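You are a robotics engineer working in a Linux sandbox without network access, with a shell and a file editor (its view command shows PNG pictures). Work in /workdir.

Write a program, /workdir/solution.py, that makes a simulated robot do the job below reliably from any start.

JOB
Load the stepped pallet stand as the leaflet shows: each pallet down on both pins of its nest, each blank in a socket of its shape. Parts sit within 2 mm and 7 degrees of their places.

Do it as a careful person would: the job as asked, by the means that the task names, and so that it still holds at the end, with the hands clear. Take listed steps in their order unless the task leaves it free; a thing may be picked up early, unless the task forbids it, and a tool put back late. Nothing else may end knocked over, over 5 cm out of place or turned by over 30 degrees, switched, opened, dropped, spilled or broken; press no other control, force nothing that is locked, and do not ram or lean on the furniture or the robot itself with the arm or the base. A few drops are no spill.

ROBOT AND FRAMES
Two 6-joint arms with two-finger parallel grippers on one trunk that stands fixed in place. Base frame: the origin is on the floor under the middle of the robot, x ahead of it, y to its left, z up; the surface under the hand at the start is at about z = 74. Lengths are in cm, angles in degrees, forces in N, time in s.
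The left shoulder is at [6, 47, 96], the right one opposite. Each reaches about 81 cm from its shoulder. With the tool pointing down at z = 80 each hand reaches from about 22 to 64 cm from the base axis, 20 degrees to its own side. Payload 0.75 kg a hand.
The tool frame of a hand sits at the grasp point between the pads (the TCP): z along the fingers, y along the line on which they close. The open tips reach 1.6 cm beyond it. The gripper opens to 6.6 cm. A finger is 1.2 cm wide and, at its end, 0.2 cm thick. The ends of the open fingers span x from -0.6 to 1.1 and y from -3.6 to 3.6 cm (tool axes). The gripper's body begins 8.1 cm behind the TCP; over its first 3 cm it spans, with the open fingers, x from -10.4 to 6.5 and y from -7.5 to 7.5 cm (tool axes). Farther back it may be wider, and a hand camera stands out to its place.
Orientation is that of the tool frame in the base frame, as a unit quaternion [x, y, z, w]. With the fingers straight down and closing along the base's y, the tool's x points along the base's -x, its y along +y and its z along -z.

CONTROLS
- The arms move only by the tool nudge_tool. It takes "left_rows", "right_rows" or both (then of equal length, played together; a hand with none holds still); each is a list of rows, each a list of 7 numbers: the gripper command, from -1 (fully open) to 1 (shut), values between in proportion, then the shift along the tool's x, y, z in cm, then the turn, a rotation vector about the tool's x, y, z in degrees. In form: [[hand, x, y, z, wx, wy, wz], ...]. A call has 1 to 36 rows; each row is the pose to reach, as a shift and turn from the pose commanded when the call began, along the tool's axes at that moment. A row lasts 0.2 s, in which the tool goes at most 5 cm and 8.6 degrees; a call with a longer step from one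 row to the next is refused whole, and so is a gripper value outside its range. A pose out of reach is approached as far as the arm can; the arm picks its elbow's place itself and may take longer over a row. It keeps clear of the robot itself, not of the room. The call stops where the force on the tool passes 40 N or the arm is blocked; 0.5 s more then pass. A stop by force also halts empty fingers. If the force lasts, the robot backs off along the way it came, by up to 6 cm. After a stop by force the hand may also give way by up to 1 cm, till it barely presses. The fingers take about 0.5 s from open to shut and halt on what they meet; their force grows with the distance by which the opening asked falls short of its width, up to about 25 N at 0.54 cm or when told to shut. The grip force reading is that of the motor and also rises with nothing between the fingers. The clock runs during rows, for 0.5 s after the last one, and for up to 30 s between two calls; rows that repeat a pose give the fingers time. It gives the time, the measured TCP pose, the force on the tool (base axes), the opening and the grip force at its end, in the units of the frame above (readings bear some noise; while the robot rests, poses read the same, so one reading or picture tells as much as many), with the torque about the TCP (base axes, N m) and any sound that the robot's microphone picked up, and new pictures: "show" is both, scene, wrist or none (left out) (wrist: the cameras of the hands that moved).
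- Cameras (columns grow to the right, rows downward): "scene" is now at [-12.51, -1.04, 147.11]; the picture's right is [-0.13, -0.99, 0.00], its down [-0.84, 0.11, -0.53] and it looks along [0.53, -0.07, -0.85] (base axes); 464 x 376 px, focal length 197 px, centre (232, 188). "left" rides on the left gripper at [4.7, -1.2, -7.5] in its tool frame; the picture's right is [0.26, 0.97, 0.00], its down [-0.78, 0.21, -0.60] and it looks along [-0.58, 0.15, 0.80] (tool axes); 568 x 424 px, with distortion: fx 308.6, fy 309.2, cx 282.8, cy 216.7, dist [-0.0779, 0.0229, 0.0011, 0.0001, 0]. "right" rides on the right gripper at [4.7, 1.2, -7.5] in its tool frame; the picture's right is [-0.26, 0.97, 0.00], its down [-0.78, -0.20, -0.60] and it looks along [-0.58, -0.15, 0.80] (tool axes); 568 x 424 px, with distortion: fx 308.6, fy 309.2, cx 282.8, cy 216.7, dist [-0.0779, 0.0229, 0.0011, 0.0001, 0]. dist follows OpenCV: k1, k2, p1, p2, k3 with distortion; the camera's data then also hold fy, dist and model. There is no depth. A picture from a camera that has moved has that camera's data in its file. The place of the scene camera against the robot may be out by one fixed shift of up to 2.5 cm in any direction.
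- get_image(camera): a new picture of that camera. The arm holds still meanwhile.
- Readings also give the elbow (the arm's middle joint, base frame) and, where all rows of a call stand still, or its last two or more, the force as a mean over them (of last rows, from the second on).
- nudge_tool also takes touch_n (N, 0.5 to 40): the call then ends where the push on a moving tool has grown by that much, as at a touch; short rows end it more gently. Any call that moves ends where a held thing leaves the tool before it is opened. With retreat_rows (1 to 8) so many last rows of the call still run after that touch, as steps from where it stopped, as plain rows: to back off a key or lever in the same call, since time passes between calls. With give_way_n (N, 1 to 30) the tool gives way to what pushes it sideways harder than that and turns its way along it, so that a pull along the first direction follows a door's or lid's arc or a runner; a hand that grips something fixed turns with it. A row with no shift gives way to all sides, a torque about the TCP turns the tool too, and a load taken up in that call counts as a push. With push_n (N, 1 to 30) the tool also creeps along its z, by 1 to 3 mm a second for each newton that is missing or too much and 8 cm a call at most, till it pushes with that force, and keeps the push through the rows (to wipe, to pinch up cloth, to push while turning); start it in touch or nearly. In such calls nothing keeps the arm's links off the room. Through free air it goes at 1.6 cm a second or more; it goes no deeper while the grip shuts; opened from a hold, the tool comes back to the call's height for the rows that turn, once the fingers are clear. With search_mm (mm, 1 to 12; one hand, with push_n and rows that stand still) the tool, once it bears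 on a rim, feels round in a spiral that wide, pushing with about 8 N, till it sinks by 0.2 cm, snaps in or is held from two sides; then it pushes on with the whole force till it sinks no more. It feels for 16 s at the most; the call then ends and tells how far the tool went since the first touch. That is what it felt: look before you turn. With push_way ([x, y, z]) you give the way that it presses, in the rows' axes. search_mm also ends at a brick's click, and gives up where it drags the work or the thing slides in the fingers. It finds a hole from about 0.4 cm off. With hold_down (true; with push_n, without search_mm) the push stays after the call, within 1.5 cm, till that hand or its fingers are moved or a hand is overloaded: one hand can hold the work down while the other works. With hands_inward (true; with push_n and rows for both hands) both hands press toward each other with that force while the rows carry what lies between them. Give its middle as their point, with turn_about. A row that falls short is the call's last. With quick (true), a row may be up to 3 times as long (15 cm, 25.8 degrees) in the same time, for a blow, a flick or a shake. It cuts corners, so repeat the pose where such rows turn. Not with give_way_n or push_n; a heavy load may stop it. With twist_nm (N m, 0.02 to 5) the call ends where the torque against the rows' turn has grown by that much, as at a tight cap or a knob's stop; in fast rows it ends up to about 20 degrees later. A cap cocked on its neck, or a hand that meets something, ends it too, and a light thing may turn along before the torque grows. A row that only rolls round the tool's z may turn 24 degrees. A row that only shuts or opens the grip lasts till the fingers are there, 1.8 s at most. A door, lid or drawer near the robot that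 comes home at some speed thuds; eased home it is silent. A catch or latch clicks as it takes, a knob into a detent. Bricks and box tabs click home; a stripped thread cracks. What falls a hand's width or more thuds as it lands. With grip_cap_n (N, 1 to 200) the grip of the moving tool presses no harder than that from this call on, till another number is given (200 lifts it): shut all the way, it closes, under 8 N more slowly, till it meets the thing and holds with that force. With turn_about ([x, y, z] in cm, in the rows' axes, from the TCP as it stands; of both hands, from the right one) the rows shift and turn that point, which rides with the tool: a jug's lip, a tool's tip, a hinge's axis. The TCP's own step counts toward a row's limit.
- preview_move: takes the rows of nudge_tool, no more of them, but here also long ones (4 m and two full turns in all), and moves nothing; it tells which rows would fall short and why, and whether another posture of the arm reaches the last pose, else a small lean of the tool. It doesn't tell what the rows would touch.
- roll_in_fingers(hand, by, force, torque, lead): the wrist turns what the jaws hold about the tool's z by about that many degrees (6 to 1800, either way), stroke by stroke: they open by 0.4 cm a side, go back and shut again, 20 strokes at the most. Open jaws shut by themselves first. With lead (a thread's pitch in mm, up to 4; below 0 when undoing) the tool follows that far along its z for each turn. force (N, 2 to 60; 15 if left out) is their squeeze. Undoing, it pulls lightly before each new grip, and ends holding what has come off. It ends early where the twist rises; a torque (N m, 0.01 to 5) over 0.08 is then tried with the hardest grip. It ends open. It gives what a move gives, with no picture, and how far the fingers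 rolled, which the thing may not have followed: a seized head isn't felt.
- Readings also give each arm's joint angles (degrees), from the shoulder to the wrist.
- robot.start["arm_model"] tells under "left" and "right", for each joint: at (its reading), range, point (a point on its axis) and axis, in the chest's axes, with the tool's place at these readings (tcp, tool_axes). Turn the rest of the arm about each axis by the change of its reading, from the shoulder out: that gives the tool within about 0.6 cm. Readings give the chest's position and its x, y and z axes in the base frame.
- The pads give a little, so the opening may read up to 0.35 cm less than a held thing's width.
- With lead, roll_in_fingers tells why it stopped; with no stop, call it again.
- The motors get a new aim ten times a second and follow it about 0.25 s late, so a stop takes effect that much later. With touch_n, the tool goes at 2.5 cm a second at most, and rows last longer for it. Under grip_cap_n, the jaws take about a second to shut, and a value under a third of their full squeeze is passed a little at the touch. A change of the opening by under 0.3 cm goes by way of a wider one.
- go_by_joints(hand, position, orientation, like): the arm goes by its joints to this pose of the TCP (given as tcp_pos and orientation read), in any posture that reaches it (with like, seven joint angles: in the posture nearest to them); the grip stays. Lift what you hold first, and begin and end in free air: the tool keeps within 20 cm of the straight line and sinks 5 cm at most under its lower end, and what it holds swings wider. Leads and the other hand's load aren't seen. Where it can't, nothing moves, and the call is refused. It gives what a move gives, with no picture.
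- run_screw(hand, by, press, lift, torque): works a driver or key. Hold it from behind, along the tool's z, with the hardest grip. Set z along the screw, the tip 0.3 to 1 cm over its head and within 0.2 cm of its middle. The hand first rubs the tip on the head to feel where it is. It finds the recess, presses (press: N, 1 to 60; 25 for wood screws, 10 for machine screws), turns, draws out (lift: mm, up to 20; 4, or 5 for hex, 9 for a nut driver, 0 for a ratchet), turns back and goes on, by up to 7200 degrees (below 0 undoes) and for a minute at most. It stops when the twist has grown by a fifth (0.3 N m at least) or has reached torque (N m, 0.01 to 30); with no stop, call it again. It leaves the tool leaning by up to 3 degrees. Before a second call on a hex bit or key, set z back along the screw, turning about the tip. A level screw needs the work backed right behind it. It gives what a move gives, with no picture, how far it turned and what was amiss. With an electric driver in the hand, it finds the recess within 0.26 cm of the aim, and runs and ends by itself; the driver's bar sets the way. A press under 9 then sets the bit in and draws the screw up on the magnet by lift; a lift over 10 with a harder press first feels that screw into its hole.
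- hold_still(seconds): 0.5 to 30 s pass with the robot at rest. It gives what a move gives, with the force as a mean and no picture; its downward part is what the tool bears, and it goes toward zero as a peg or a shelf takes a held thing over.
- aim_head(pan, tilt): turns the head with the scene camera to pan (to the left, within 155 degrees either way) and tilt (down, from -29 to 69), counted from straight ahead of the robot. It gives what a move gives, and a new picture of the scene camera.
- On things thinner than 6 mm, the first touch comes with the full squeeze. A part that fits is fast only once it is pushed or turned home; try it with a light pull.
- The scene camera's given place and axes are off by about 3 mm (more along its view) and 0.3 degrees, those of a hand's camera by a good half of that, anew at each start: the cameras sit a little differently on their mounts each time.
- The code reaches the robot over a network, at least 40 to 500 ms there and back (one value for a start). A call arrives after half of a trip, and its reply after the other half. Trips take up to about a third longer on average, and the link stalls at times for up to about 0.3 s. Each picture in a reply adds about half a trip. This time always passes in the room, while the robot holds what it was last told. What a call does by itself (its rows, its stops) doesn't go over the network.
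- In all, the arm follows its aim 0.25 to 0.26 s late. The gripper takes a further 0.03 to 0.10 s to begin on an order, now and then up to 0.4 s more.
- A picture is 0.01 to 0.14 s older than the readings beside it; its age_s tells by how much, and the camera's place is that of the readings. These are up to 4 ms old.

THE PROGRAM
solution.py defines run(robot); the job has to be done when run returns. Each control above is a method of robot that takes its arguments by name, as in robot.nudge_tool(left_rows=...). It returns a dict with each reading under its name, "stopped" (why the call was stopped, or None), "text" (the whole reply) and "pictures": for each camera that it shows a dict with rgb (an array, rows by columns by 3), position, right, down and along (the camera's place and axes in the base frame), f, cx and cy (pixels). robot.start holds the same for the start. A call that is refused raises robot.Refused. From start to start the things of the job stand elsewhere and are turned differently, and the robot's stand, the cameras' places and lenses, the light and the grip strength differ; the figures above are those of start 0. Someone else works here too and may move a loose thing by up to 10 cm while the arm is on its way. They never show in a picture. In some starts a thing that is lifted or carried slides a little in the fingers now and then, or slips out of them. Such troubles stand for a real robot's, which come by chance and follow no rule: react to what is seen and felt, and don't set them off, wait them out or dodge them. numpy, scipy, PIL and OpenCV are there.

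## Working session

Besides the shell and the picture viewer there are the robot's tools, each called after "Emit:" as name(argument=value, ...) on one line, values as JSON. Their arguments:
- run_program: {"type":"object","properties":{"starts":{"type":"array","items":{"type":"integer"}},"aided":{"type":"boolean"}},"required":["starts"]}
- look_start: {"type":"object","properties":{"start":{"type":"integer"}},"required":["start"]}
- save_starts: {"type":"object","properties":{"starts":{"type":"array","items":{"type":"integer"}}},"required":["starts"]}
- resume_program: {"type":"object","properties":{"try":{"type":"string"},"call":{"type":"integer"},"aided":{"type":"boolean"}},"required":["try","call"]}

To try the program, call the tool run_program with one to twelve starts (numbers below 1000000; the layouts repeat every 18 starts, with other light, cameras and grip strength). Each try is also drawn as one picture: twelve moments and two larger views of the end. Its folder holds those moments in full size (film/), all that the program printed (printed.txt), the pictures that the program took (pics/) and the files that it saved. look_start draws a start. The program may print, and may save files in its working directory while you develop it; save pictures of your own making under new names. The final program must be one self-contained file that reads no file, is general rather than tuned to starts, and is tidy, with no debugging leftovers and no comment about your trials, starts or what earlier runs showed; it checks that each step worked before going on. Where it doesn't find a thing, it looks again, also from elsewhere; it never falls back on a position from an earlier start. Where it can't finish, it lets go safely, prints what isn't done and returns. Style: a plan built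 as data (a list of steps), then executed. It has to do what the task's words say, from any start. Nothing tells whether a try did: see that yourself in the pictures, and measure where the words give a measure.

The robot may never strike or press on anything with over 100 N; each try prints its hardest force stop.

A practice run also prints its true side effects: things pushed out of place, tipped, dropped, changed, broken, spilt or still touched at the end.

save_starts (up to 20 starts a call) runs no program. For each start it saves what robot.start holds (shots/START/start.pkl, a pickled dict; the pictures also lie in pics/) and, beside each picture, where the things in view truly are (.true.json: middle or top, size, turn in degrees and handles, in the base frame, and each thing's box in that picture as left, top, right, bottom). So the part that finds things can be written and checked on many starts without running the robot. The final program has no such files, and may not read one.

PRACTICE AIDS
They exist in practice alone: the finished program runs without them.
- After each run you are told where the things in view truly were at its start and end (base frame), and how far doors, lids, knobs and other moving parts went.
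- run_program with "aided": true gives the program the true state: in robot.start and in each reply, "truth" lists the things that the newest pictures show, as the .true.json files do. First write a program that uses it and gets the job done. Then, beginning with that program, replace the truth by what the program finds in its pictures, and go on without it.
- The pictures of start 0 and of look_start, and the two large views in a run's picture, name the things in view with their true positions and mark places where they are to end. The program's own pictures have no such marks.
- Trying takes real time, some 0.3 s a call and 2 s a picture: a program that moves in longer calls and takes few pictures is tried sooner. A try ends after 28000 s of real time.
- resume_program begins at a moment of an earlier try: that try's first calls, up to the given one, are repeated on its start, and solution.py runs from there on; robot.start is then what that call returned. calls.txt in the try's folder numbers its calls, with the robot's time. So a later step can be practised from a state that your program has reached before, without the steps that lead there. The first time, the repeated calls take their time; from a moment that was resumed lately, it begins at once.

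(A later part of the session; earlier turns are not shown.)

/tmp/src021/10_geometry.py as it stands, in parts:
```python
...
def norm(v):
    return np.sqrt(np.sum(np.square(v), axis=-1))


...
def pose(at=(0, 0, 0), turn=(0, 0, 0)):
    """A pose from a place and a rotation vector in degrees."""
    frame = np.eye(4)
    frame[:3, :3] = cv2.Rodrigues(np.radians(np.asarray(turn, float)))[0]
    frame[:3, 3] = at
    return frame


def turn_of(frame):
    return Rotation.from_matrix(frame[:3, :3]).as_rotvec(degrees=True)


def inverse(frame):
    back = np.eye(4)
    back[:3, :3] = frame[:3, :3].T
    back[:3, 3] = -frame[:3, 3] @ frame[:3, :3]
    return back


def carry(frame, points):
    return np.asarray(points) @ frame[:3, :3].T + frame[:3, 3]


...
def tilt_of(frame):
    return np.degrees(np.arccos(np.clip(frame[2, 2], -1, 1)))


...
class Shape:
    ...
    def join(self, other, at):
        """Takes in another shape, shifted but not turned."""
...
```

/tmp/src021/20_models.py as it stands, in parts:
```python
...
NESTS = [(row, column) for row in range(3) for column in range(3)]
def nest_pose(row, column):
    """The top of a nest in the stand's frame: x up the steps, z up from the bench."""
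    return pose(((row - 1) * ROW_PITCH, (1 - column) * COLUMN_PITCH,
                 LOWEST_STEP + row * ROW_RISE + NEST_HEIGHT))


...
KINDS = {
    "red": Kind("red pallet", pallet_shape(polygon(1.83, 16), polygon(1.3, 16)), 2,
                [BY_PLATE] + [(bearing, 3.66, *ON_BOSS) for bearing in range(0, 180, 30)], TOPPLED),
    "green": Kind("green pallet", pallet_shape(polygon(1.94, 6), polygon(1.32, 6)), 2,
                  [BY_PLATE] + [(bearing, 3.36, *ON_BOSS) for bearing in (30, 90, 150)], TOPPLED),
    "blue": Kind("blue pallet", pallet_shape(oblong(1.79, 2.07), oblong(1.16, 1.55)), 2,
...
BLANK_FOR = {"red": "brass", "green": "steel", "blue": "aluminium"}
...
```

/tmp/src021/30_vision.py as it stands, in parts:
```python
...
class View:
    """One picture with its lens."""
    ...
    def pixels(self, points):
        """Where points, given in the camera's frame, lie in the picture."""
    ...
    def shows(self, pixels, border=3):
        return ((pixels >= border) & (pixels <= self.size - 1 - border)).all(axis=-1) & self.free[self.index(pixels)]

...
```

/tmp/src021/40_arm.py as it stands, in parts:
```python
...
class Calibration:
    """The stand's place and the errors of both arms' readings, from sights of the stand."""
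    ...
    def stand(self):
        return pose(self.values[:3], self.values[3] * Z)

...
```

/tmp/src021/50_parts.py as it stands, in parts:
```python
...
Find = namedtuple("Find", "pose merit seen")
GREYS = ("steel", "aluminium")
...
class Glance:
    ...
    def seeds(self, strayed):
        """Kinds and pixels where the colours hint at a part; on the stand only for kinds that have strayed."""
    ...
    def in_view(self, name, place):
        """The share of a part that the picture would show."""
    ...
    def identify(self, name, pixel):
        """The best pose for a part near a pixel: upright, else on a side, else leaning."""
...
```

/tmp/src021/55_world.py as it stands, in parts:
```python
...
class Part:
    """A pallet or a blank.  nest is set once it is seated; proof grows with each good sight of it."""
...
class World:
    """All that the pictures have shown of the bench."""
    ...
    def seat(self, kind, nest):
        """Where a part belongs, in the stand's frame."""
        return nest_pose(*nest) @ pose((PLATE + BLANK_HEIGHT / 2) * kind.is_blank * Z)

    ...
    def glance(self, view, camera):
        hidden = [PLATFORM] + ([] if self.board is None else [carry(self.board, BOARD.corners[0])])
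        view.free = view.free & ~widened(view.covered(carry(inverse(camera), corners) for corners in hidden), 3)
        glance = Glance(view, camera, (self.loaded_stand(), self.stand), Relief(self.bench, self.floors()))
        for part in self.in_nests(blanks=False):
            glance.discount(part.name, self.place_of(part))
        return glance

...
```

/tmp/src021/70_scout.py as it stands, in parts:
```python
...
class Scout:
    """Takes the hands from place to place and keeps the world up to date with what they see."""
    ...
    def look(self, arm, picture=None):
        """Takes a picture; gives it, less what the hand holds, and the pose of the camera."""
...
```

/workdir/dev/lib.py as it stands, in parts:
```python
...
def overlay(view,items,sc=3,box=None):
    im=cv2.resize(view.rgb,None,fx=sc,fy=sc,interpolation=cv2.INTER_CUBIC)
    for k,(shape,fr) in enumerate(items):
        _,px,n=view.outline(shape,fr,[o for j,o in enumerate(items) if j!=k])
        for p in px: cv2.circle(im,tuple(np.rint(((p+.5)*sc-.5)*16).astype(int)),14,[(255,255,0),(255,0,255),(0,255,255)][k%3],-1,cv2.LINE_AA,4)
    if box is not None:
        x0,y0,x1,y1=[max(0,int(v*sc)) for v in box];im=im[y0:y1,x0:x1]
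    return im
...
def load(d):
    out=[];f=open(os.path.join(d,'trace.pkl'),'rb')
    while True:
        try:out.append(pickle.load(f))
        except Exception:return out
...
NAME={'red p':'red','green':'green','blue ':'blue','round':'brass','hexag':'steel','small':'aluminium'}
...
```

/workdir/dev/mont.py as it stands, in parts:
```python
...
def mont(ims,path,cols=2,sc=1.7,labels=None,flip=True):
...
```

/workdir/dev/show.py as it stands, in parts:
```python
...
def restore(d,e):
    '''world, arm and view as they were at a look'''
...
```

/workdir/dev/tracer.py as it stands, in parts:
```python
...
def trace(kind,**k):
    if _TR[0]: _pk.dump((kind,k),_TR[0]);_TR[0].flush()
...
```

View /tmp/m.png

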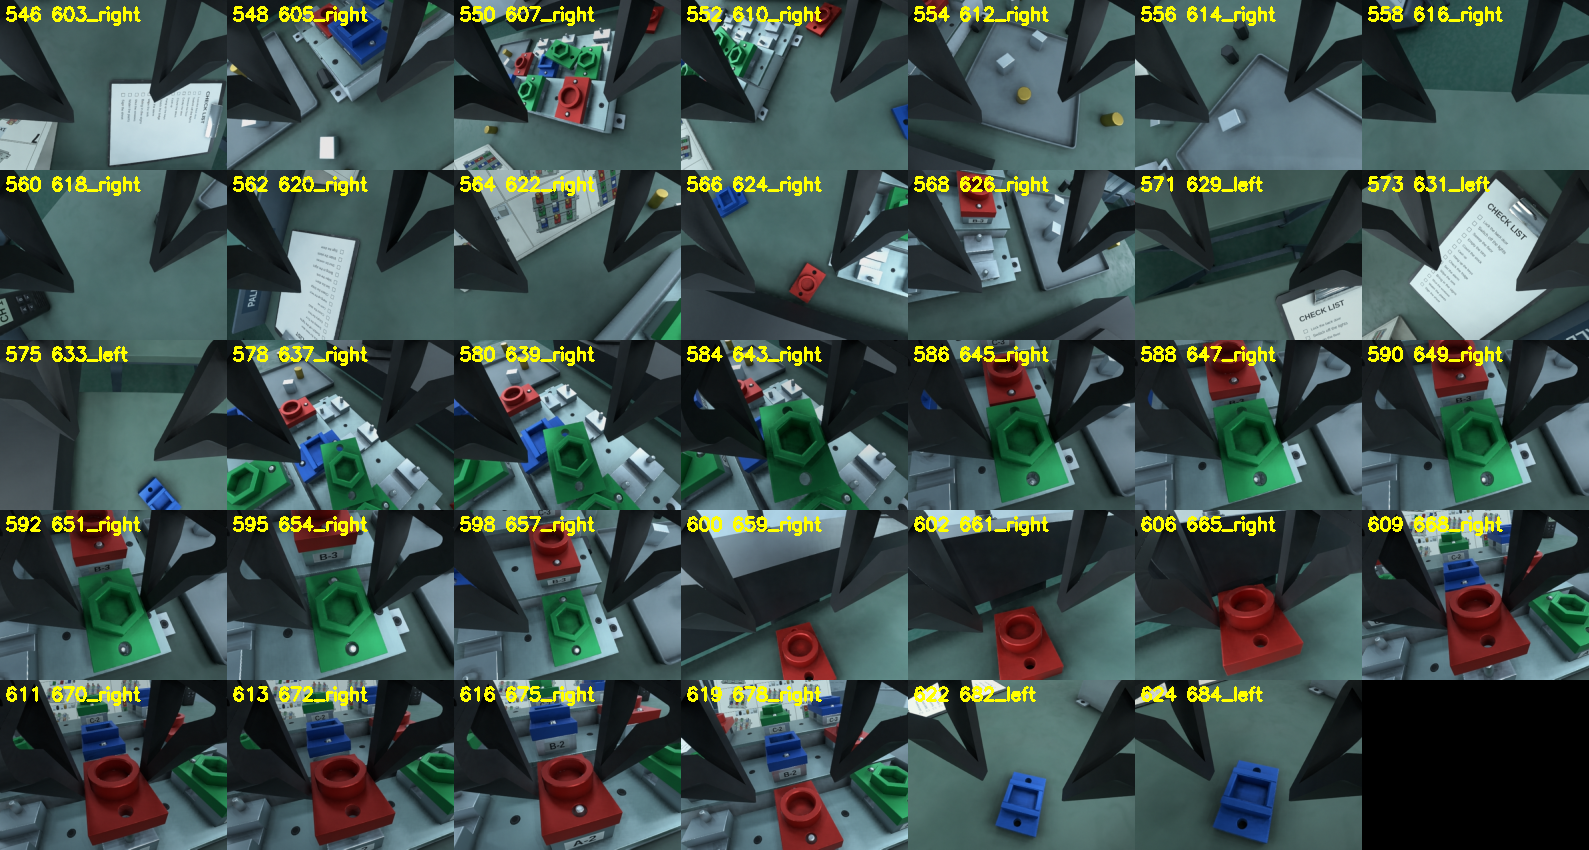

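```bash
cd /workdir && export OMP_NUM_THREADS=1 OPENBLAS_NUM_THREADS=1 && cat > dev/lean.py <<'E'
from lib import *
d='runs/022_start1014'
class Rb:
    start=pickle.load(open('shots/1014/start.pkl','rb')); n=0
sc=Scout(Rb);arms={a.side:a for a in sc.arms};w=sc.world
for a in sc.arms: sc.look(a,Rb.start['pictures'][a.side])
calls=[l.split() for l in open(d+'/calls.txt')]
ims=[int(c[0]) for c in calls if c[-1]=='get_image']
fs=sorted(glob.glob(d+'/pics/*.png'),key=lambda f:int(os.path.basename(f).split('_')[0]));fs=fs[len(fs)-len(ims):]
P=lambda f:{**json.load(open(f[:-3]+'json')),'rgb':cv2.imread(f)[...,::-1]}
out=[]
for n,f in zip(ims,fs):
    a=arms['left' if 'left' in f else 'right']
    if n<25: sc.look(a,P(f))
    if n==260:
        for nest,c in {(2,0):'red',(2,1):'green',(2,2):'blue',(1,0):'green',(1,1):'blue',(1,2):'red'}.items():
            p=Part(c,w.stand@w.seat(KINDS[c],nest));p.nest=nest;p.proof=1;w.parts.append(p)
    if 260<=n<=578:
        if n==578: a.reply={**a.reply,a.side+'_gripper_width':5.2}
        view,cam=sc.look(a,P(f))
        px=view.pixels(carry(inverse(cam),np.array([[36.5,-25.5,83.]])))
        if view.shows(px,10).all() and carry(inverse(cam),np.array([36.5,-25.5,83.]))[2]>5: out.append((n,view,cam))
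print(len(out),w.stand)
pickle.dump((out,w.calibration.values,[(p.name,p.nest) for p in w.parts]),open('/tmp/lean.pkl','wb')) if 0 else None
pickle.dump(([(n,v.__dict__,c) for n,v,c in out],w.calibration.values,[(p.name,p.nest) for p in w.parts]),open('/tmp/lean.pkl','wb'))
E
mkdir -p /tmp/w && cd /workdir && python3 dev/lean.py 2>&1 | tail -8; ls; cat > dev/lean2.py <<'E'
from lib import *
O,vals,parts=pickle.load(open('/tmp/lean.pkl','rb'))
cal=Calibration(74);cal.values=vals;w=World(cal)
for c,nest in parts:
    p=Part(c,w.stand@w.seat(KINDS[c],nest));p.nest=nest;p.proof=1;w.parts.append(p)
w.strayed={'green'}
ims=[];lab=[]
for n,vd,cam in O:
    v=View.__new__(View);v.__dict__=vd
    g=w.glance(v,cam)
    fs=[(g.identify(nm,px)) for nm,px in g.seeds({'green'}) if nm=='green']
    fs=[f for f in fs if f.pose is not None and norm(f.pose[:2,3]-(36.5,-25.5))<8]
    if not fs: print(n,'no seed');ims.append(v.rgb);lab.append(n);continue
    f=max(fs,key=lambda f:f.merit)
    t=max(g.terms)
    print(n,'%.2f %.2f'%(f.merit,f.seen),f.pose[:3,3],turn_of(f.pose),'tilt %.0f'%tilt_of(f.pose),np.array(t))
    ims.append(overlay(v,[(KINDS['green'].shape,g.back@f.pose)],1));lab.append(n)
mont(ims[:20],'/tmp/m.png',5,.55,lab)
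E
python3 dev/lean2.py
```

```text
25 [[  1.     0.01   0.    37.41]
 [ -0.01   1.     0.   -30.48]
 [  0.     0.     1.    74.09]
 [  0.     0.     0.     1.  ]]
__pycache__
build.sh
dev
final.sh
pics
runs
shots
solution.py
src
start0
t1.py
t2.py
t3.py
260 0.85 0.99 [ 35.92 -26.59  82.4 ] [ -22.87  -15.11 -111.06] tilt 23 [1.15 0.52 0.81 0.03 0.15]
264 0.37 0.65 [ 30.9  -27.69  76.36] [-0.26  0.29  7.95] tilt 0 [0.37 0.32 0.92 0.61 0.26]
270 0.85 0.99 [ 35.9  -26.14  82.68] [ -29.72    1.1  -112.25] tilt 25 [1.15 0.49 0.86 0.01 0.19]
274 0.33 0.49 [ 30.04 -27.98  75.65] [-0.34  0.32  7.72] tilt 0 [0.33 0.31 0.94 0.7  0.22]
288 0.34 0.75 [ 37.72 -25.3   81.2 ] [ -33.11 -176.87   -0.1 ] tilt 180 [0.42 0.43 0.61 0.02 0.6 ]
309 0.17 0.82 [ 36.3  -26.07  81.5 ] [-155.19  -91.17    0.01] tilt 180 [0.25 0.3  0.88 0.26 0.67]
313 no seed
315 1.15 0.34 [ 35.68 -28.01  79.16] [-0.63 -0.22 69.11] tilt 1 [1.15 0.59 0.93 0.13 0.24]
321 0.28 0.57 [ 36.14 -25.88  82.54] [ 84.55  57.84 -84.36] tilt 90 [0.36 0.34 0.92 0.12 0.79]
325 0.33 0.79 [ 35.18 -25.15  82.53] [156.37  88.07   0.43] tilt 179 [0.41 0.42 0.75 0.25 0.51]
333 0.00 0.74 [ 37.53 -24.33  79.33] [-0.56 -0.1  71.19] tilt 1 [0.   0.25 0.71 0.75 0.2 ]
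365 0.05 0.82 [ 36.23 -26.28  81.28] [-155.51  -90.64   -0.  ] tilt 180 [0.13 0.3  0.89 0.36 0.69]
378 0.81 0.88 [ 36.31 -25.91  83.76] [141.28  95.65  -7.63] tilt 169 [1.11 0.72 0.92 0.   0.53]
383 0.27 0.74 [ 37.72 -25.41  81.3 ] [ 33.88 176.69   0.27] tilt 180 [0.35 0.37 0.6  0.02 0.6 ]
399 0.70 0.62 [ 36.79 -23.25  80.35] [-0.05  0.2  61.41] tilt 0 [0.7  0.36 0.44 0.   0.1 ]
406 0.26 0.68 [ 38.73 -27.03  78.99] [ 0.12  0.16 76.58] tilt 0 [0.26 0.37 0.95 0.79 0.27]
430 no seed
432 0.14 0.82 [ 36.34 -26.15  81.47] [-155.6   -90.43    0.02] tilt 180 [0.22 0.3  0.88 0.29 0.67]
488 0.23 0.61 [ 36.73 -22.99  79.46] [-0.54 -0.55 67.87] tilt 1 [0.23 0.31 0.54 0.4  0.22]
509 0.22 0.88 [ 35.06 -28.77  82.49] [-51.09  78.43  50.73] tilt 90 [0.3  0.28 0.77 0.57 0.19]
520 1.21 0.31 [ 35.73 -28.01  79.14] [-0.48 -0.31 68.98] tilt 1 [1.21 0.58 0.93 0.05 0.25]
532 0.13 0.82 [ 36.35 -26.13  81.47] [-155.56  -90.52    0.03] tilt 180 [0.21 0.28 0.89 0.28 0.68]
550 0.84 0.96 [ 35.3  -26.85  81.72] [ -22.93   -1.11 -110.83] tilt 19 [1.14 0.48 0.9  0.03 0.21]
552 0.49 0.60 [ 37.56 -20.41  80.78] [-0.32 -0.02 -0.75] tilt 0 [0.49 0.81 0.   0.25 0.07]
578 no seed
```

View /tmp/m.png

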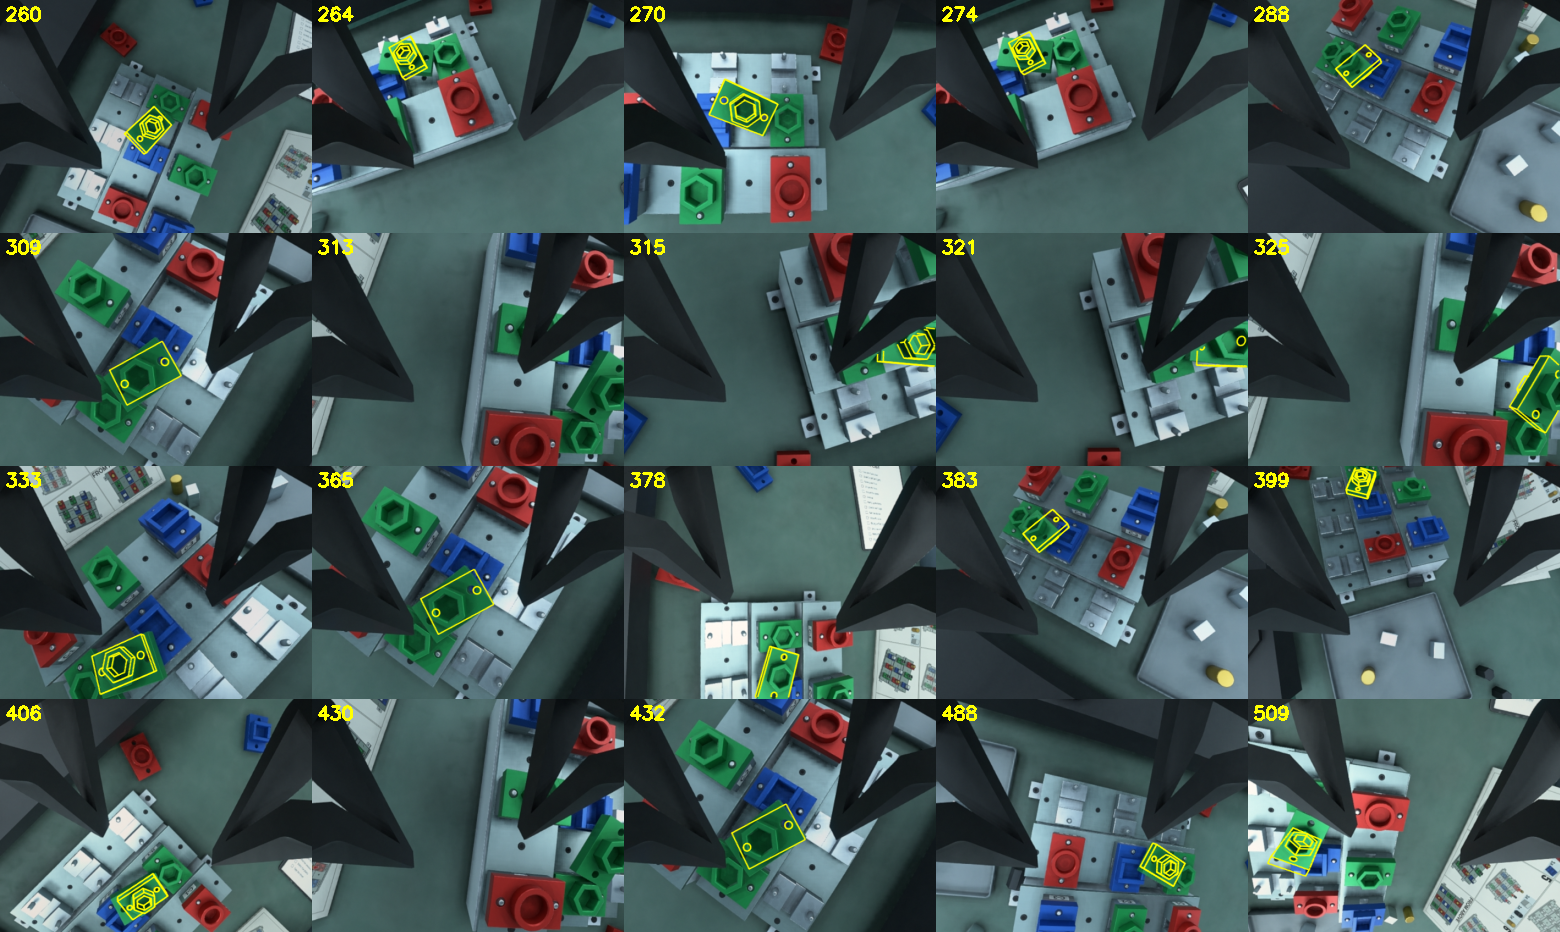

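```bash
cd /workdir && for f in sp0 sp1 sp2 sp3; do echo "== $f"; cat dev/$f.py | cut -c1-260; done; ls runs | sed 's/_start.*//' | uniq -c | tr '\n' ' '; ls runs/*/trace.pkl | wc -l; df -h /workdir /tmp | tail -2
```

```text
== sp0
from show import *
# collects the looks after the spill, with the true places of the spilt blanks
out=[]
for d in sorted(glob.glob('runs/016_start*')):
    txt=open(d+'/out.txt').read().splitlines();sp=[int(l.split()[0]) for l in txt if ' SPILT ' in l]
    if not sp: continue
    T=load(d);P={};TR={}
    for k,e in T:
        if k=='call' and e['reply'].get('pictures'): P[e['n']]=e['reply']['pictures'];TR[e['n']]=e['reply'].get('truth')
    for k,e in T:
        if k=='look' and e['n']>sp[-1]: out.append((d,{**e,'pic':P[e['n']][e['side']],'truth':TR[e['n']]}))
    print(d,sp,sum(o[0]==d for o in out))
pickle.dump(out,open('dev/spill.pkl','wb'));print(out[0][1]['truth'][:2])
== sp1
from show import *
D=pickle.load(open('dev/spill.pkl','rb'));ims=[];labs=[];G={}
for d in sorted({d for d,_ in D}):
    E=[e for dd,e in D if dd==d];known={}
    for e in E:
        for t in e['truth']:
            n=NAME.get(t['name'][:5])
            if n in GREYS: known[next((k for k,v in known.items() if norm(v[1]-t['centre'])<1),len(known))]=(n,np.array(t['centre']),t.get('tilt',0),t.get('yaw',0))
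    W,a,v=restore(d,E[0]);seated=[W.place_of(p)[:3,3] for p in W.parts if p.nest]
    G[d]=[k for k in known.values() if min(norm(k[1]-s) for s in seated)>.6]
    for n,c,tilt,yaw in G[d]:
        print(d[14:],n[0],carry(inverse(W.stand),c).round(1),tilt,end='; ')
        best=[]
        for e in E:
            W,a,v=restore(d,e);q=carry(inverse(e['camera']),c);px=v.pixels(q)
            if q[2]>3 and v.shows(px,30): best.append((unit(e['camera'][:3,3]-c)[2]/norm(q),e['n'],v,px,q[2]))
        if not best: continue
        _,nn,v,px,z=max(best,key=lambda b:b[0]);r=5.5*309/z;M=np.c_[np.eye(2)*85/r,85-px*85/r];ims.append(cv2.warpAffine(v.rgb,M,(170,170)));labs.append(f'{d[14:]}:{nn}{n[0]}')
pickle.dump(G,open('dev/spillG.pkl','wb'));mont(ims,'/tmp/m.png',8,1,labs)
== sp2
from show import *
D=pickle.load(open('dev/spill.pkl','rb'));ims=[]
for d,e in D:
    if f"{d[14:]}:{e['n']}" in sys.argv[1:]:
        W,a,v=restore(d,e);g=W.glance(v,e['camera']);s=g.shade
        im=np.dstack([np.clip(s/.4,0,1),g.plain*.25,np.clip(-s/.9,0,1)])*255
        ims+=[cv2.resize(x.astype(np.uint8),None,fx=.6,fy=.6,interpolation=cv2.INTER_AREA) for x in(v.rgb,im)]
mont(ims,'/tmp/m.png',4,1)
== sp3
from show import *
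import time
D=pickle.load(open('dev/spill.pkl','rb'));R=[];part=int(sys.argv[1])
for d in sorted({d for d,_ in D})[part::2]:
    E=[e for dd,e in D if dd==d];known=[]
    for e in E:
        for t in e['truth']:
            n=NAME.get(t['name'][:5])
            if n and not any(k[0]==n and norm(k[1]-t['centre'])<1 for k in known): known.append((n,np.array(t['centre']),t.get('tilt',0)))
    W,a,v=restore(d,E[0]);A=[];B=[]
    for p in W.parts:
        if p.nest and not p.kind.is_blank:
            m=carry(W.place_of(p),p.kind.middle);c=min((k[1] for k in known if k[0]==p.name),key=lambda c:norm(c-m))
            if norm(c-m)<2: A.append(c);B.append(carry(inverse(W.stand),m))
    A=np.array(A);B=np.array(B);r=Rotation.align_vectors(B-B.mean(0),A-A.mean(0))[0]
    seats=[W.seat(p.kind,p.nest)[:3,3] for p in W.parts if p.nest]
    G=[(n,r.apply(c-A.mean(0))+B.mean(0),t) for n,c,t in known if n in GREYS];G=[g for g in G if min(norm(g[1]-s) for s in seats)>.5]
    for e in E:
        W,a,v=restore(d,e);t0=time.time();g=W.glance(v,e['camera']);taken=np.zeros(g.open.shape,bool)
        for p in W.parts:
            if p.nest and p.kind.is_blank: taken|=g.patch(p.name,W.place_of(p))
        near=widened(taken,5);F=[]
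        for n,px in g.seeds(GREYS):
            if n in GREYS and not near[int(px[1]),int(px[0])]: F.append((n,g.identify(n,px)))
        hit=set()
        def crop(c,it):
            q=carry(g.back,c);px=v.pixels(q);rr=4.5*309/q[2];return cv2.warpAffine(overlay(v,it,2),np.c_[np.eye(2)*30/rr,60-px*60/rr],(120,120))
        for n,f in sorted(F,key=lambda x:-x[1].merit):
            if f.merit<.8 or f.seen<.7: continue
            pa=g.patch(n,f.pose)
            if taken[pa].sum()>.3*pa.sum(): continue
            taken|=pa;m=carry(inverse(W.stand),f.pose[:3,3]);k=min(range(len(G)),key=lambda k:norm(G[k][1]-m)+9*(G[k][0]!=n));err=norm(G[k][1]-m)+9*(G[k][0]!=n)
            if err<2.5: hit.add(k)
            R.append(dict(d=d[14:],n=e['n'],name=n,merit=f.merit,seen=f.seen,err=err,k=k,m=m,tilt=tilt_of(f.pose),G=G[k],im=crop(f.pose[:3,3],[(KINDS[n].shape,g.back@f.pose)]),t=time.time()-t0,ns=len(F)))
        for k,(n,m,t) in enumerate(G):
            c=carry(W.stand,m)
            if k not in hit and g.in_view(n,pose(c))>.85: R.append(dict(d=d[14:],n=e['n'],name=n,merit=0,seen=1,err=0,k=k,m=m,tilt=0,G=G[k],im=crop(c,[]),t=0,ns=0))
pickle.dump(R,open(f'/tmp/s{part}.pkl','wb'))
      1 002       1 003       2 004       1 005       1 006       9 007       9 008       2 009       3 010       1 011       3 012       9 013       4 014       1 015      10 016      10 017       8 018      10 019      12 020      10 021      12 022 90
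/dev/vda        252G   11G   72G  13% /
/dev/vda        252G   11G   72G  13% /
```

```bash
cd /workdir && cat dev/tracer.py | cut -c1-220; cat dev/exp11.py | cut -c1-240; cat dev/exp10.py | cut -c1-240
```

```text
import pickle as _pk, time as _tm, os as _os
_TR=[None]
def trace(kind,**k):
    if _TR[0]: _pk.dump((kind,k),_TR[0]);_TR[0].flush()
class _Rec:
    def __init__(s,r):
        s.r=r;s.start=r.start;s.Refused=r.Refused;s.n=0;s.t=0;s.truth={}
        if 'arm_model' not in s.start: s.start['arm_model']=_pk.load(open('/workdir/shots/0/start.pkl','rb'))['arm_model']
        _REC[0]=s;_TR[0]=open('trace.pkl','wb');s.note('start',{},r.start)
    def note(s,name,k,o):
        o=dict(o);s.t=o.get('time',s.t)
        if o.get('pictures'): o['pictures']={c:{**p,'rgb':cv2.imencode('.webp',p['rgb'],[cv2.IMWRITE_WEBP_QUALITY,101])[1] if 0 else cv2.imencode('.jpg',p['rgb'],[cv2.IMWRITE_JPEG_QUALITY,97,cv2.IMWRITE_JPEG_SAMPLING_FAC
        trace('call',n=s.n,name=name,args=k,reply=o,wall=_tm.time(),cpu=_tm.process_time())
    def __getattr__(s,name):
        def f(**k):
            o=getattr(s.r,name)(**k);s.n+=1;s.note(name,k,o);return o
        return f
_REC=[None,None]
def log(*a):
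    if _REC[0] is None: return
    if _REC[1] is None: _REC[1]=open('out.txt','w');np.set_printoptions(precision=2,suppress=True,linewidth=200)
    print(_REC[0].n,'%.0f'%_REC[0].t,*[('%.2f'%x if isinstance(x,(float,np.floating)) else x) for x in a],file=_REC[1],flush=True)
def yaw_of(frame): return np.degrees(np.arctan2(frame[1, 0], frame[0, 0]))
# practice only: lets some parts go askew on the mouth of their seat, and goes on after a failed step
_insert,_plan,_D=Loader.insert,plan,{'rng':None}
def _dinsert(s,move,nest):
    if _D['rng'] is None: _D['rng']=np.random.default_rng(int(s.scout.robot.start['pictures']['scene']['rgb'].sum()))
    rng=_D['rng'];arm,part=move.arm,move.arm.load
    if (part.name,nest) in _D or rng.random()>.3: _D[part.name,nest]=1;return _insert(s,move,nest)
    _D[part.name,nest]=1;b=part.kind.is_blank;depth=1.2 if b else 1.4
    s.scout.travel(arm,raised(arm,move.goal@move.grasp.tool,depth+2));aim=s.sight(arm,nest)
    off=pose(turn=rng.uniform(0,360)*Z)[:3,0]*rng.uniform(.1,.6);turn=np.zeros(3)
    if b: turn=arm.tool[:3,1]*rng.choice([0,rng.uniform(-22,22)])+rng.choice([0,rng.uniform(-25,25)])*Z
    elif rng.random()<.6:
        yaw=rng.choice([-1,1])*rng.uniform(4,14);turn=yaw*Z;pin=s.world.stand[:3,0]*PIN_OFFSET*rng.choice([-1,1]);off=pin-carry(pose(turn=turn),pin)
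    goal=pose(aim.foot+aim.shift+off+(depth+.15)*Z,turn)@pose(turn=aim.turn)@pose(-aim.foot)@arm.tool
    if arm.leeway(goal)<3 or s.world.relief().room(arm,goal[None],move.opening)[0]<1: return _insert(s,move,nest)
    arm.slide(goal,.2);log('INJECTED',part.name,nest,off,turn)
    s.release(move)
    if not s.sits(part,nest,s.scout.glance(arm)): raise s.mishap(move,"the part does not sit right")
Loader.insert=_dinsert
def plan(scout,loader):
    def soft(st):
        def f(*a):
            if a[1] and not scout.world.seated(loader.wanted(a[0],False),a[0]): return
            try: st.action(*a)
            except loader.faults as e: log('FAILED',st.what,e)
        return st._replace(action=f)
    return [soft(st) if st.what.startswith('seat') else st for st in _plan(scout,loader)]
# practice only: lets go of the load now and then while it is carried, and goes on after a failed step
_play,_travel,_plan,_D=Arm.play,Scout.travel,plan,{'rng':None,'on':False}
def _dplay(s,c):
    if _D['on'] and s.load and len(c)>4:
        _D['on']=False;k=_D['rng'].integers(2,len(c)-1);c=np.vstack([c,[c[-1]]*2]);load,s.load=s.load,None;c=c[:k+4]
        if k>20: _play(s,c[:k-9]);c=c[k-10:];k=10
        aims=s.linkage.tool(c);rows=[[1 if i+1<k else -1,*st[:3,3].tolist(),*turn_of(st).tolist()] for i,st in enumerate(inverse(aims[0])@aims[1:])]
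        s.reply=s.robot.nudge_tool(**{s.side+'_rows':rows+[rows[-1]]*2});s.command=c[-1];s.load=load;log('INJECTED',load.name,aims[k][:3,3]);_play(s,np.array([c[-1]]*4));raise Trouble('injected, still held')
    _play(s,c)
def _dtravel(s,arm,goal):
    if _D['rng'] is None: _D['rng']=np.random.default_rng(int(s.robot.start['pictures']['scene']['rgb'].sum()))
    _D['on']=bool(arm.load) and _D['rng'].random()<.25;_travel(s,arm,goal);_D['on']=False
Arm.play,Scout.travel=_dplay,_dtravel
def plan(scout,loader):
    def soft(st):
        def f(*a):
            try: st.action(*a)
            except loader.faults as e: log('FAILED',st.what,e)
        return st._replace(action=f)
    return [soft(st) if st.what.startswith('seat') else st for st in _plan(scout,loader)]
_adv=Loader.advance
def _dadv(s,name,nest):
    if _D.get((name,nest),0)>1 or KINDS[name].is_blank and not s.world.seated(s.wanted(nest,False),nest): raise Trouble('given up')
    try: return _adv(s,name,nest)
    except Trouble as e:
        if 'can be taken' in str(e): _D[name,nest]=_D.get((name,nest),0)+1
        raise
Loader.advance=_dadv
```

```bash
cd /workdir && export OMP_NUM_THREADS=1 OPENBLAS_NUM_THREADS=1 && cat dev/show.py | cut -c1-250 | head -30; cat > dev/odd0.py <<'E'
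from show import *
# collects looks that show parts lying loose on the stand, with their true middles in the stand's frame
out=[]
for f in sorted(glob.glob('runs/0[012][0-9]_start*/trace.pkl')):
    d=os.path.dirname(f)
    if int(d[5:8])<10 or d[5:8]=='016': continue
    T=load(d);P={};TR={}
    for k,e in T:
        if k=='call' and e['reply'].get('pictures'): P[e['n']]=e['reply']['pictures'];TR[e['n']]=e['reply'].get('truth')
    if not any(TR.values()): continue
    # true middle of the stand: from the seated pallets at the end
    C=np.array([t['centre'] for tr in TR.values() for t in tr or [] if 'pallet' in t['name'] and 'centre' in t and t['name'][:5] in NAME and abs(t['centre'][2]-84.8)<.03])
    if not len(C): continue
    U=np.unique(np.round(C[:,1]/5)*5);S=np.array([np.median(C[:,0])-8.2,(U.min()+U.max())/2,74.]);
    cases={}
    for k,e in T:
        if k!='look' or e['load'] or not TR.get(e['n']) or e['side'] not in P[e['n']] or 'tray' not in e: continue
        G=[]
        for t in TR[e['n']]:
            n=NAME.get(t['name'][:5])
            if not n or 'centre' not in t: continue
            m=np.array(t['centre'])-S;tilt=t.get('tilt',0);kind=KINDS[n]
            seats=np.array([nest_pose(*q)[:3,3]+(2.9 if kind.is_blank else 1.2)*Z for q in NESTS])
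            if norm(seats-m).min()<.5: continue
            if not(abs(m[0])<14 and abs(m[1])<17.5) and min(abs(tilt-np.array([0,90,180])))<8: continue
            c=carry(e['stand'],m);q=carry(inverse(e['camera']),c)
            if q[2]>3 and abs(q[0]/q[2])<.8 and abs(q[1]/q[2])<.58: G.append((n,m,tilt))
        for g in G:
            key=(g[0],*np.round(g[1]).tolist())
            if cases.setdefault(key,0)<4 and (e['opening']>6 or cases[key]<1):
                cases[key]+=1;out.append((d,{**e,'pic':P[e['n']][e['side']]},g))
    print(d[5:],S,len(cases),end='; ')
pickle.dump(out,open('dev/odd.pkl','wb'))
print();print({n:sum(o[2][0]==n for o in out) for n in KINDS})
E
timeout 570 python3 dev/odd0.py
```

```text
from lib import *
# usage: show.py rundir n1,n2,.. [cols] [scale] [raw]
def looks(d):
    T=load(d);P={}
    for k,e in T:
        if k=='call' and e['reply'].get('pictures'): P[e['n']]=e['reply']['pictures']
    return {e['n']:{**e,'pic':P[e['n']][e['side']]} for k,e in T if k=='look'}
def items_of(e):
    b=inverse(e['camera']);it=[(STAND,b@e['stand'])]
    if e['load']: it.append((KINDS[e['load']].shape,inverse(e['mount'])@e['hold']))
    for n,p,nest,pr in e['parts']:
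        it.append((KINDS[n].shape,b@(p if nest is None else e['stand']@nest_pose(*nest)@pose((PLATE+BLANK_HEIGHT/2)*KINDS[n].is_blank*Z))))
    return it
_ARMS={}
def restore(d,e):
    '''world, arm and view as they were at a look'''
    if d not in _ARMS:
        st=pickle.load(open(d+'/trace.pkl','rb'))[1]['reply'];st['pictures']={k:pic(p) for k,p in st['pictures'].items()}
        class Rb: start=st
        cal=Calibration(74.);_ARMS[d]=cal,{k:Arm(Rb,k,cal) for k in('right','left')}
    cal,arms=_ARMS[d];cal.values=e['values'];cal.sights['right']=[1];W=World(cal);W.board,W.tray=e['board'],e['tray'];a=arms[e['side']]
    for n,p,nest,pr in e['parts']: q=Part(n,p);q.nest=nest;q.proof=pr;W.parts.append(q)
    a.reply={**a.reply,a.side+'_gripper_width':e['opening']};W.arms=list(arms.values())
    return W,a,a.view(pic(e['pic']))
if __name__=='__main__':
    d=sys.argv[1];d=d if os.path.isdir(d) else 'runs/'+d;L=looks(d);ns=[min(L,key=lambda m:abs(m-int(n))) for n in sys.argv[2].split(',')]
    cols=int(sys.argv[3]) if len(sys.argv)>3 else 2;sc=float(sys.argv[4]) if len(sys.argv)>4 else 1.4;ims=[]
    for n in ns:
        e=L[n];v=View(pic(e['pic']));ims.append(overlay(v,[] if len(sys.argv)>5 else items_of(e),sc=sc))
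    mont(ims,'/tmp/m.png',cols,1,ns)
010_start0 [ 42.5 -35.   74. ] 0; 010_start1 [ 37.5 -35.   74. ] 4; 010_start2 [ 37.5 -15.   74. ] 0; 014_start0 [ 42.5 -35.   74. ] 0; 014_start1 [ 37.5 -40.   74. ] 0; 014_start2 [ 37.5 -15.   74. ] 0; 014_start4 [ 37.5 -30.   74. ] 0; 017_start18 [ 42.5 -35.   74. ] 1; 017_start22 [ 37.5 -30.   74. ] 2; 017_start23 [ 42.5 -35.   74. ] 4; 017_start26 [ 42.5 -35.   74. ] 2; 017_start29 [ 47.5 -30.   74. ] 5; 017_start30 [ 37.5 -30.   74. ] 2; 017_start31 [ 37.5 -30.   74. ] 2; 017_start33 [ 42.5 -15.   74. ] 1; 017_start34 [ 37.5 -30.   74. ] 1; 017_start35 [ 47.5 -30.   74. ] 1; 018_start0 [ 42.5 -35.   74. ] 5; 018_start12 [ 37.5 -30.   74. ] 5; 018_start13 [ 37.5 -30.   74. ] 2; 018_start17 [ 47.5 -30.   74. ] 3; 018_start34 [ 37.5 -30.   74. ] 4; 018_start4 [ 37.5 -30.   74. ] 4; 018_start5 [ 42.5 -35.   74. ] 4; 018_start8 [ 42.5 -35.   74. ] 2; 019_start36 [ 42.5 -35.   74. ] 0; 019_start37 [ 37.5 -40.   74. ] 0; 019_start38 [ 37.5 -15.   74. ] 1; 019_start40 [ 37.5 -30.   74. ] 1; 019_start41 [ 42.5 -35.   74. ] 0; 019_start44 [ 42.5 -35.   74. ] 1; 019_start48 [ 37.5 -30.   74. ] 0; 019_start49 [ 37.5 -30.   74. ] 1; 019_start52 [ 37.5 -30.   74. ] 0; 019_start53 [ 47.5 -30.   74. ] 1; 021_start55 [ 37.5 -40.   74. ] 0; 021_start56 [ 37.5 -15.   74. ] 0; 021_start58 [ 37.5 -30.   74. ] 0; 021_start60 [ 37.5 -30.   74. ] 1; 021_start61 [ 37.5 -25.   74. ] 0; 021_start63 [ 37.5 -15.   74. ] 0; 021_start64 [ 37.5 -30.   74. ] 0; 021_start65 [ 47.5 -30.   74. ] 1; 021_start67 [ 37.5 -30.   74. ] 1; 021_start68 [ 47.5 -15.   74. ] 2; 
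{'red': 39, 'green': 48, 'blue': 31, 'brass': 50, 'steel': 18, 'aluminium': 40}
```

```bash
cd /workdir && export OMP_NUM_THREADS=1 OPENBLAS_NUM_THREADS=1 && python3 - <<'E'
s=open('dev/odd0.py').read()
s=s.replace("        G=[]\n","        G=[];S=np.array([round((e['stand'][0,3]-2.5)/5)*5+2.5,round(e['stand'][1,3]/5)*5,74.])\n").replace("    print(d[5:],S,len(cases),end='; ')\n","")
open('dev/odd0.py','w').write(s)
E
timeout 400 python3 dev/odd0.py; cat > dev/odd1.py <<'E'
from show import *
import time
# usage: odd1.py part tag ; runs the detector on the collected odd cases
D=pickle.load(open('dev/odd.pkl','rb'));part=int(sys.argv[1]);R=[]
def cases():
    for i,(d,e,g) in enumerate(D):
        if i%2==part:
            W,a,v=restore(d,e);yield f"{d[5:8]}.{d[14:]}:{e['n']}",W,v,e['camera'],g
    O,vals,parts=pickle.load(open('dev/lean.pkl','rb'))
    cal=Calibration(74);cal.values=vals;W=World(cal)
    for c,nest in parts:
        p=Part(c,W.stand@W.seat(KINDS[c],nest));p.nest=nest;p.proof=1;W.parts.append(p)
    for n,vd,cam in O[:-1][part::2]:
        v=View.__new__(View);v.__dict__=vd;yield f'lean:{n}',W,v,cam,('green',carry(inverse(W.stand),np.array([36.4,-25.9,84.2])),15)
for tag,W,v,cam,(n,m,tilt) in cases():
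    g=W.glance(v,cam);c=carry(W.stand,m);kind=KINDS[n]
    vis=g.in_view(n,pose(c-kind.middle))
    if vis<.7: continue
    t0=time.process_time();px=v.pixels(carry(g.back,c));z=carry(g.back,c)[2]
    F=[g.identify(n,p) for nm,p in g.seeds({n}) if nm==n and norm(p-px)<(kind.radius+1)*309/z]
    f=max(F,key=lambda f:f.merit*(f.seen>=.7),default=Find(None,0,0));t=time.process_time()-t0
    err=norm(carry(f.pose,kind.middle)-c) if f.pose is not None else 9
    rr=6*309/z;im=cv2.warpAffine(overlay(v,[] if f.pose is None else [(kind.shape,g.back@f.pose)],2),np.c_[np.eye(2)*37/rr,75-px*74/rr],(150,150))
    R.append(dict(tag=tag,name=n,merit=f.merit,seen=f.seen,err=err,tilt=tilt,ftilt=-1 if f.pose is None else tilt_of(f.pose),t=t,im=im,ns=len(F),mid=None if f.pose is None else carry(f.pose,kind.middle)))
pickle.dump(R,open(f'/tmp/o{sys.argv[2]}{part}.pkl','wb'))
E
cat > dev/odd2.py <<'E'
from lib import *
for tag in sys.argv[1].split(','):
    R=sum((pickle.load(open(f'/tmp/o{tag}{k}.pkl','rb')) for k in(0,1)),[])
    for grp,sel in(('pallet',lambda r:r['name'] in BLANK_FOR and r['tag'][0]!='l'),('lean',lambda r:r['tag'][0]=='l'),*[(n,lambda r,n=n:r['name']==n) for n in('brass',*GREYS)]):
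        Q=[r for r in R if sel(r)];cr=[r['merit']>=.95 and r['seen']>=.7 for r in Q]
        print(tag,grp,len(Q),'credible&right',sum(c and r['err']<.7 for c,r in zip(cr,Q)),'strong',sum(c and r['err']<.7 and r['merit']>1.3 for c,r in zip(cr,Q)),'credible&wrong',sum(c and r['err']>=.7 for c,r in zip(cr,Q)),'noseed',sum(r['ns']==0 for r in Q),'t %.2f max %.1f'%(np.mean([r['t'] for r in Q]),max(r['t'] for r in Q)))
if len(sys.argv)>2:
    Q=[r for r in R if r['name'] in sys.argv[2].split(',') and not(r['merit']>=.95 and r['seen']>=.7 and r['err']<.7)][:50]
    mont([r['im'] for r in Q],'/tmp/m.png',10,1,['%d %.2f %.1f'%(k,r['merit'],r['err']) for k,r in enumerate(Q)]);print(' '.join('%d=%s'%(k,r['tag']) for k,r in enumerate(Q)))
E
cp /tmp/lean.pkl dev/lean.pkl; python3 dev/odd1.py 0 a & python3 dev/odd1.py 1 a; wait; python3 dev/odd2.py a red,green,blue
```

```text
{'red': 30, 'green': 49, 'blue': 33, 'brass': 50, 'steel': 18, 'aluminium': 40}
a pallet 92 credible&right 57 strong 33 credible&wrong 12 noseed 0 t 1.91 max 4.2
a lean 19 credible&right 0 strong 0 credible&wrong 0 noseed 0 t 1.52 max 3.5
a brass 26 credible&right 20 strong 9 credible&wrong 2 noseed 2 t 0.26 max 0.7
a steel 13 credible&right 11 strong 11 credible&wrong 0 noseed 0 t 0.44 max 0.7
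a aluminium 30 credible&right 4 strong 1 credible&wrong 3 noseed 0 t 0.83 max 2.9
0=017.29:259 1=017.30:75 2=017.30:236 3=017.33:141 4=017.35:132 5=018.0:117 6=018.0:211 7=018.12:50 8=018.34:198 9=018.34:202 10=018.34:307 11=018.4:107 12=018.5:68 13=018.5:264 14=018.8:266 15=018.8:271 16=lean:260 17=lean:270 18=lean:288 19=lean:313 20=lean:333 21=lean:378 22=lean:399 23=lean:430 24=lean:488 25=lean:550 26=017.30:77 27=017.30:234 28=017.30:238 29=017.33:139 30=018.0:107 31=018.0:204 32=018.0:209 33=018.12:46 34=018.12:98 35=018.12:215 36=018.34:78 37=018.34:194 38=018.34:200 39=018.34:299 40=018.4:97 41=018.4:104 42=018.4:464 43=018.5:261 44=018.8:269 45=lean:264 46=lean:274 47=lean:309 48=lean:365 49=lean:383
```

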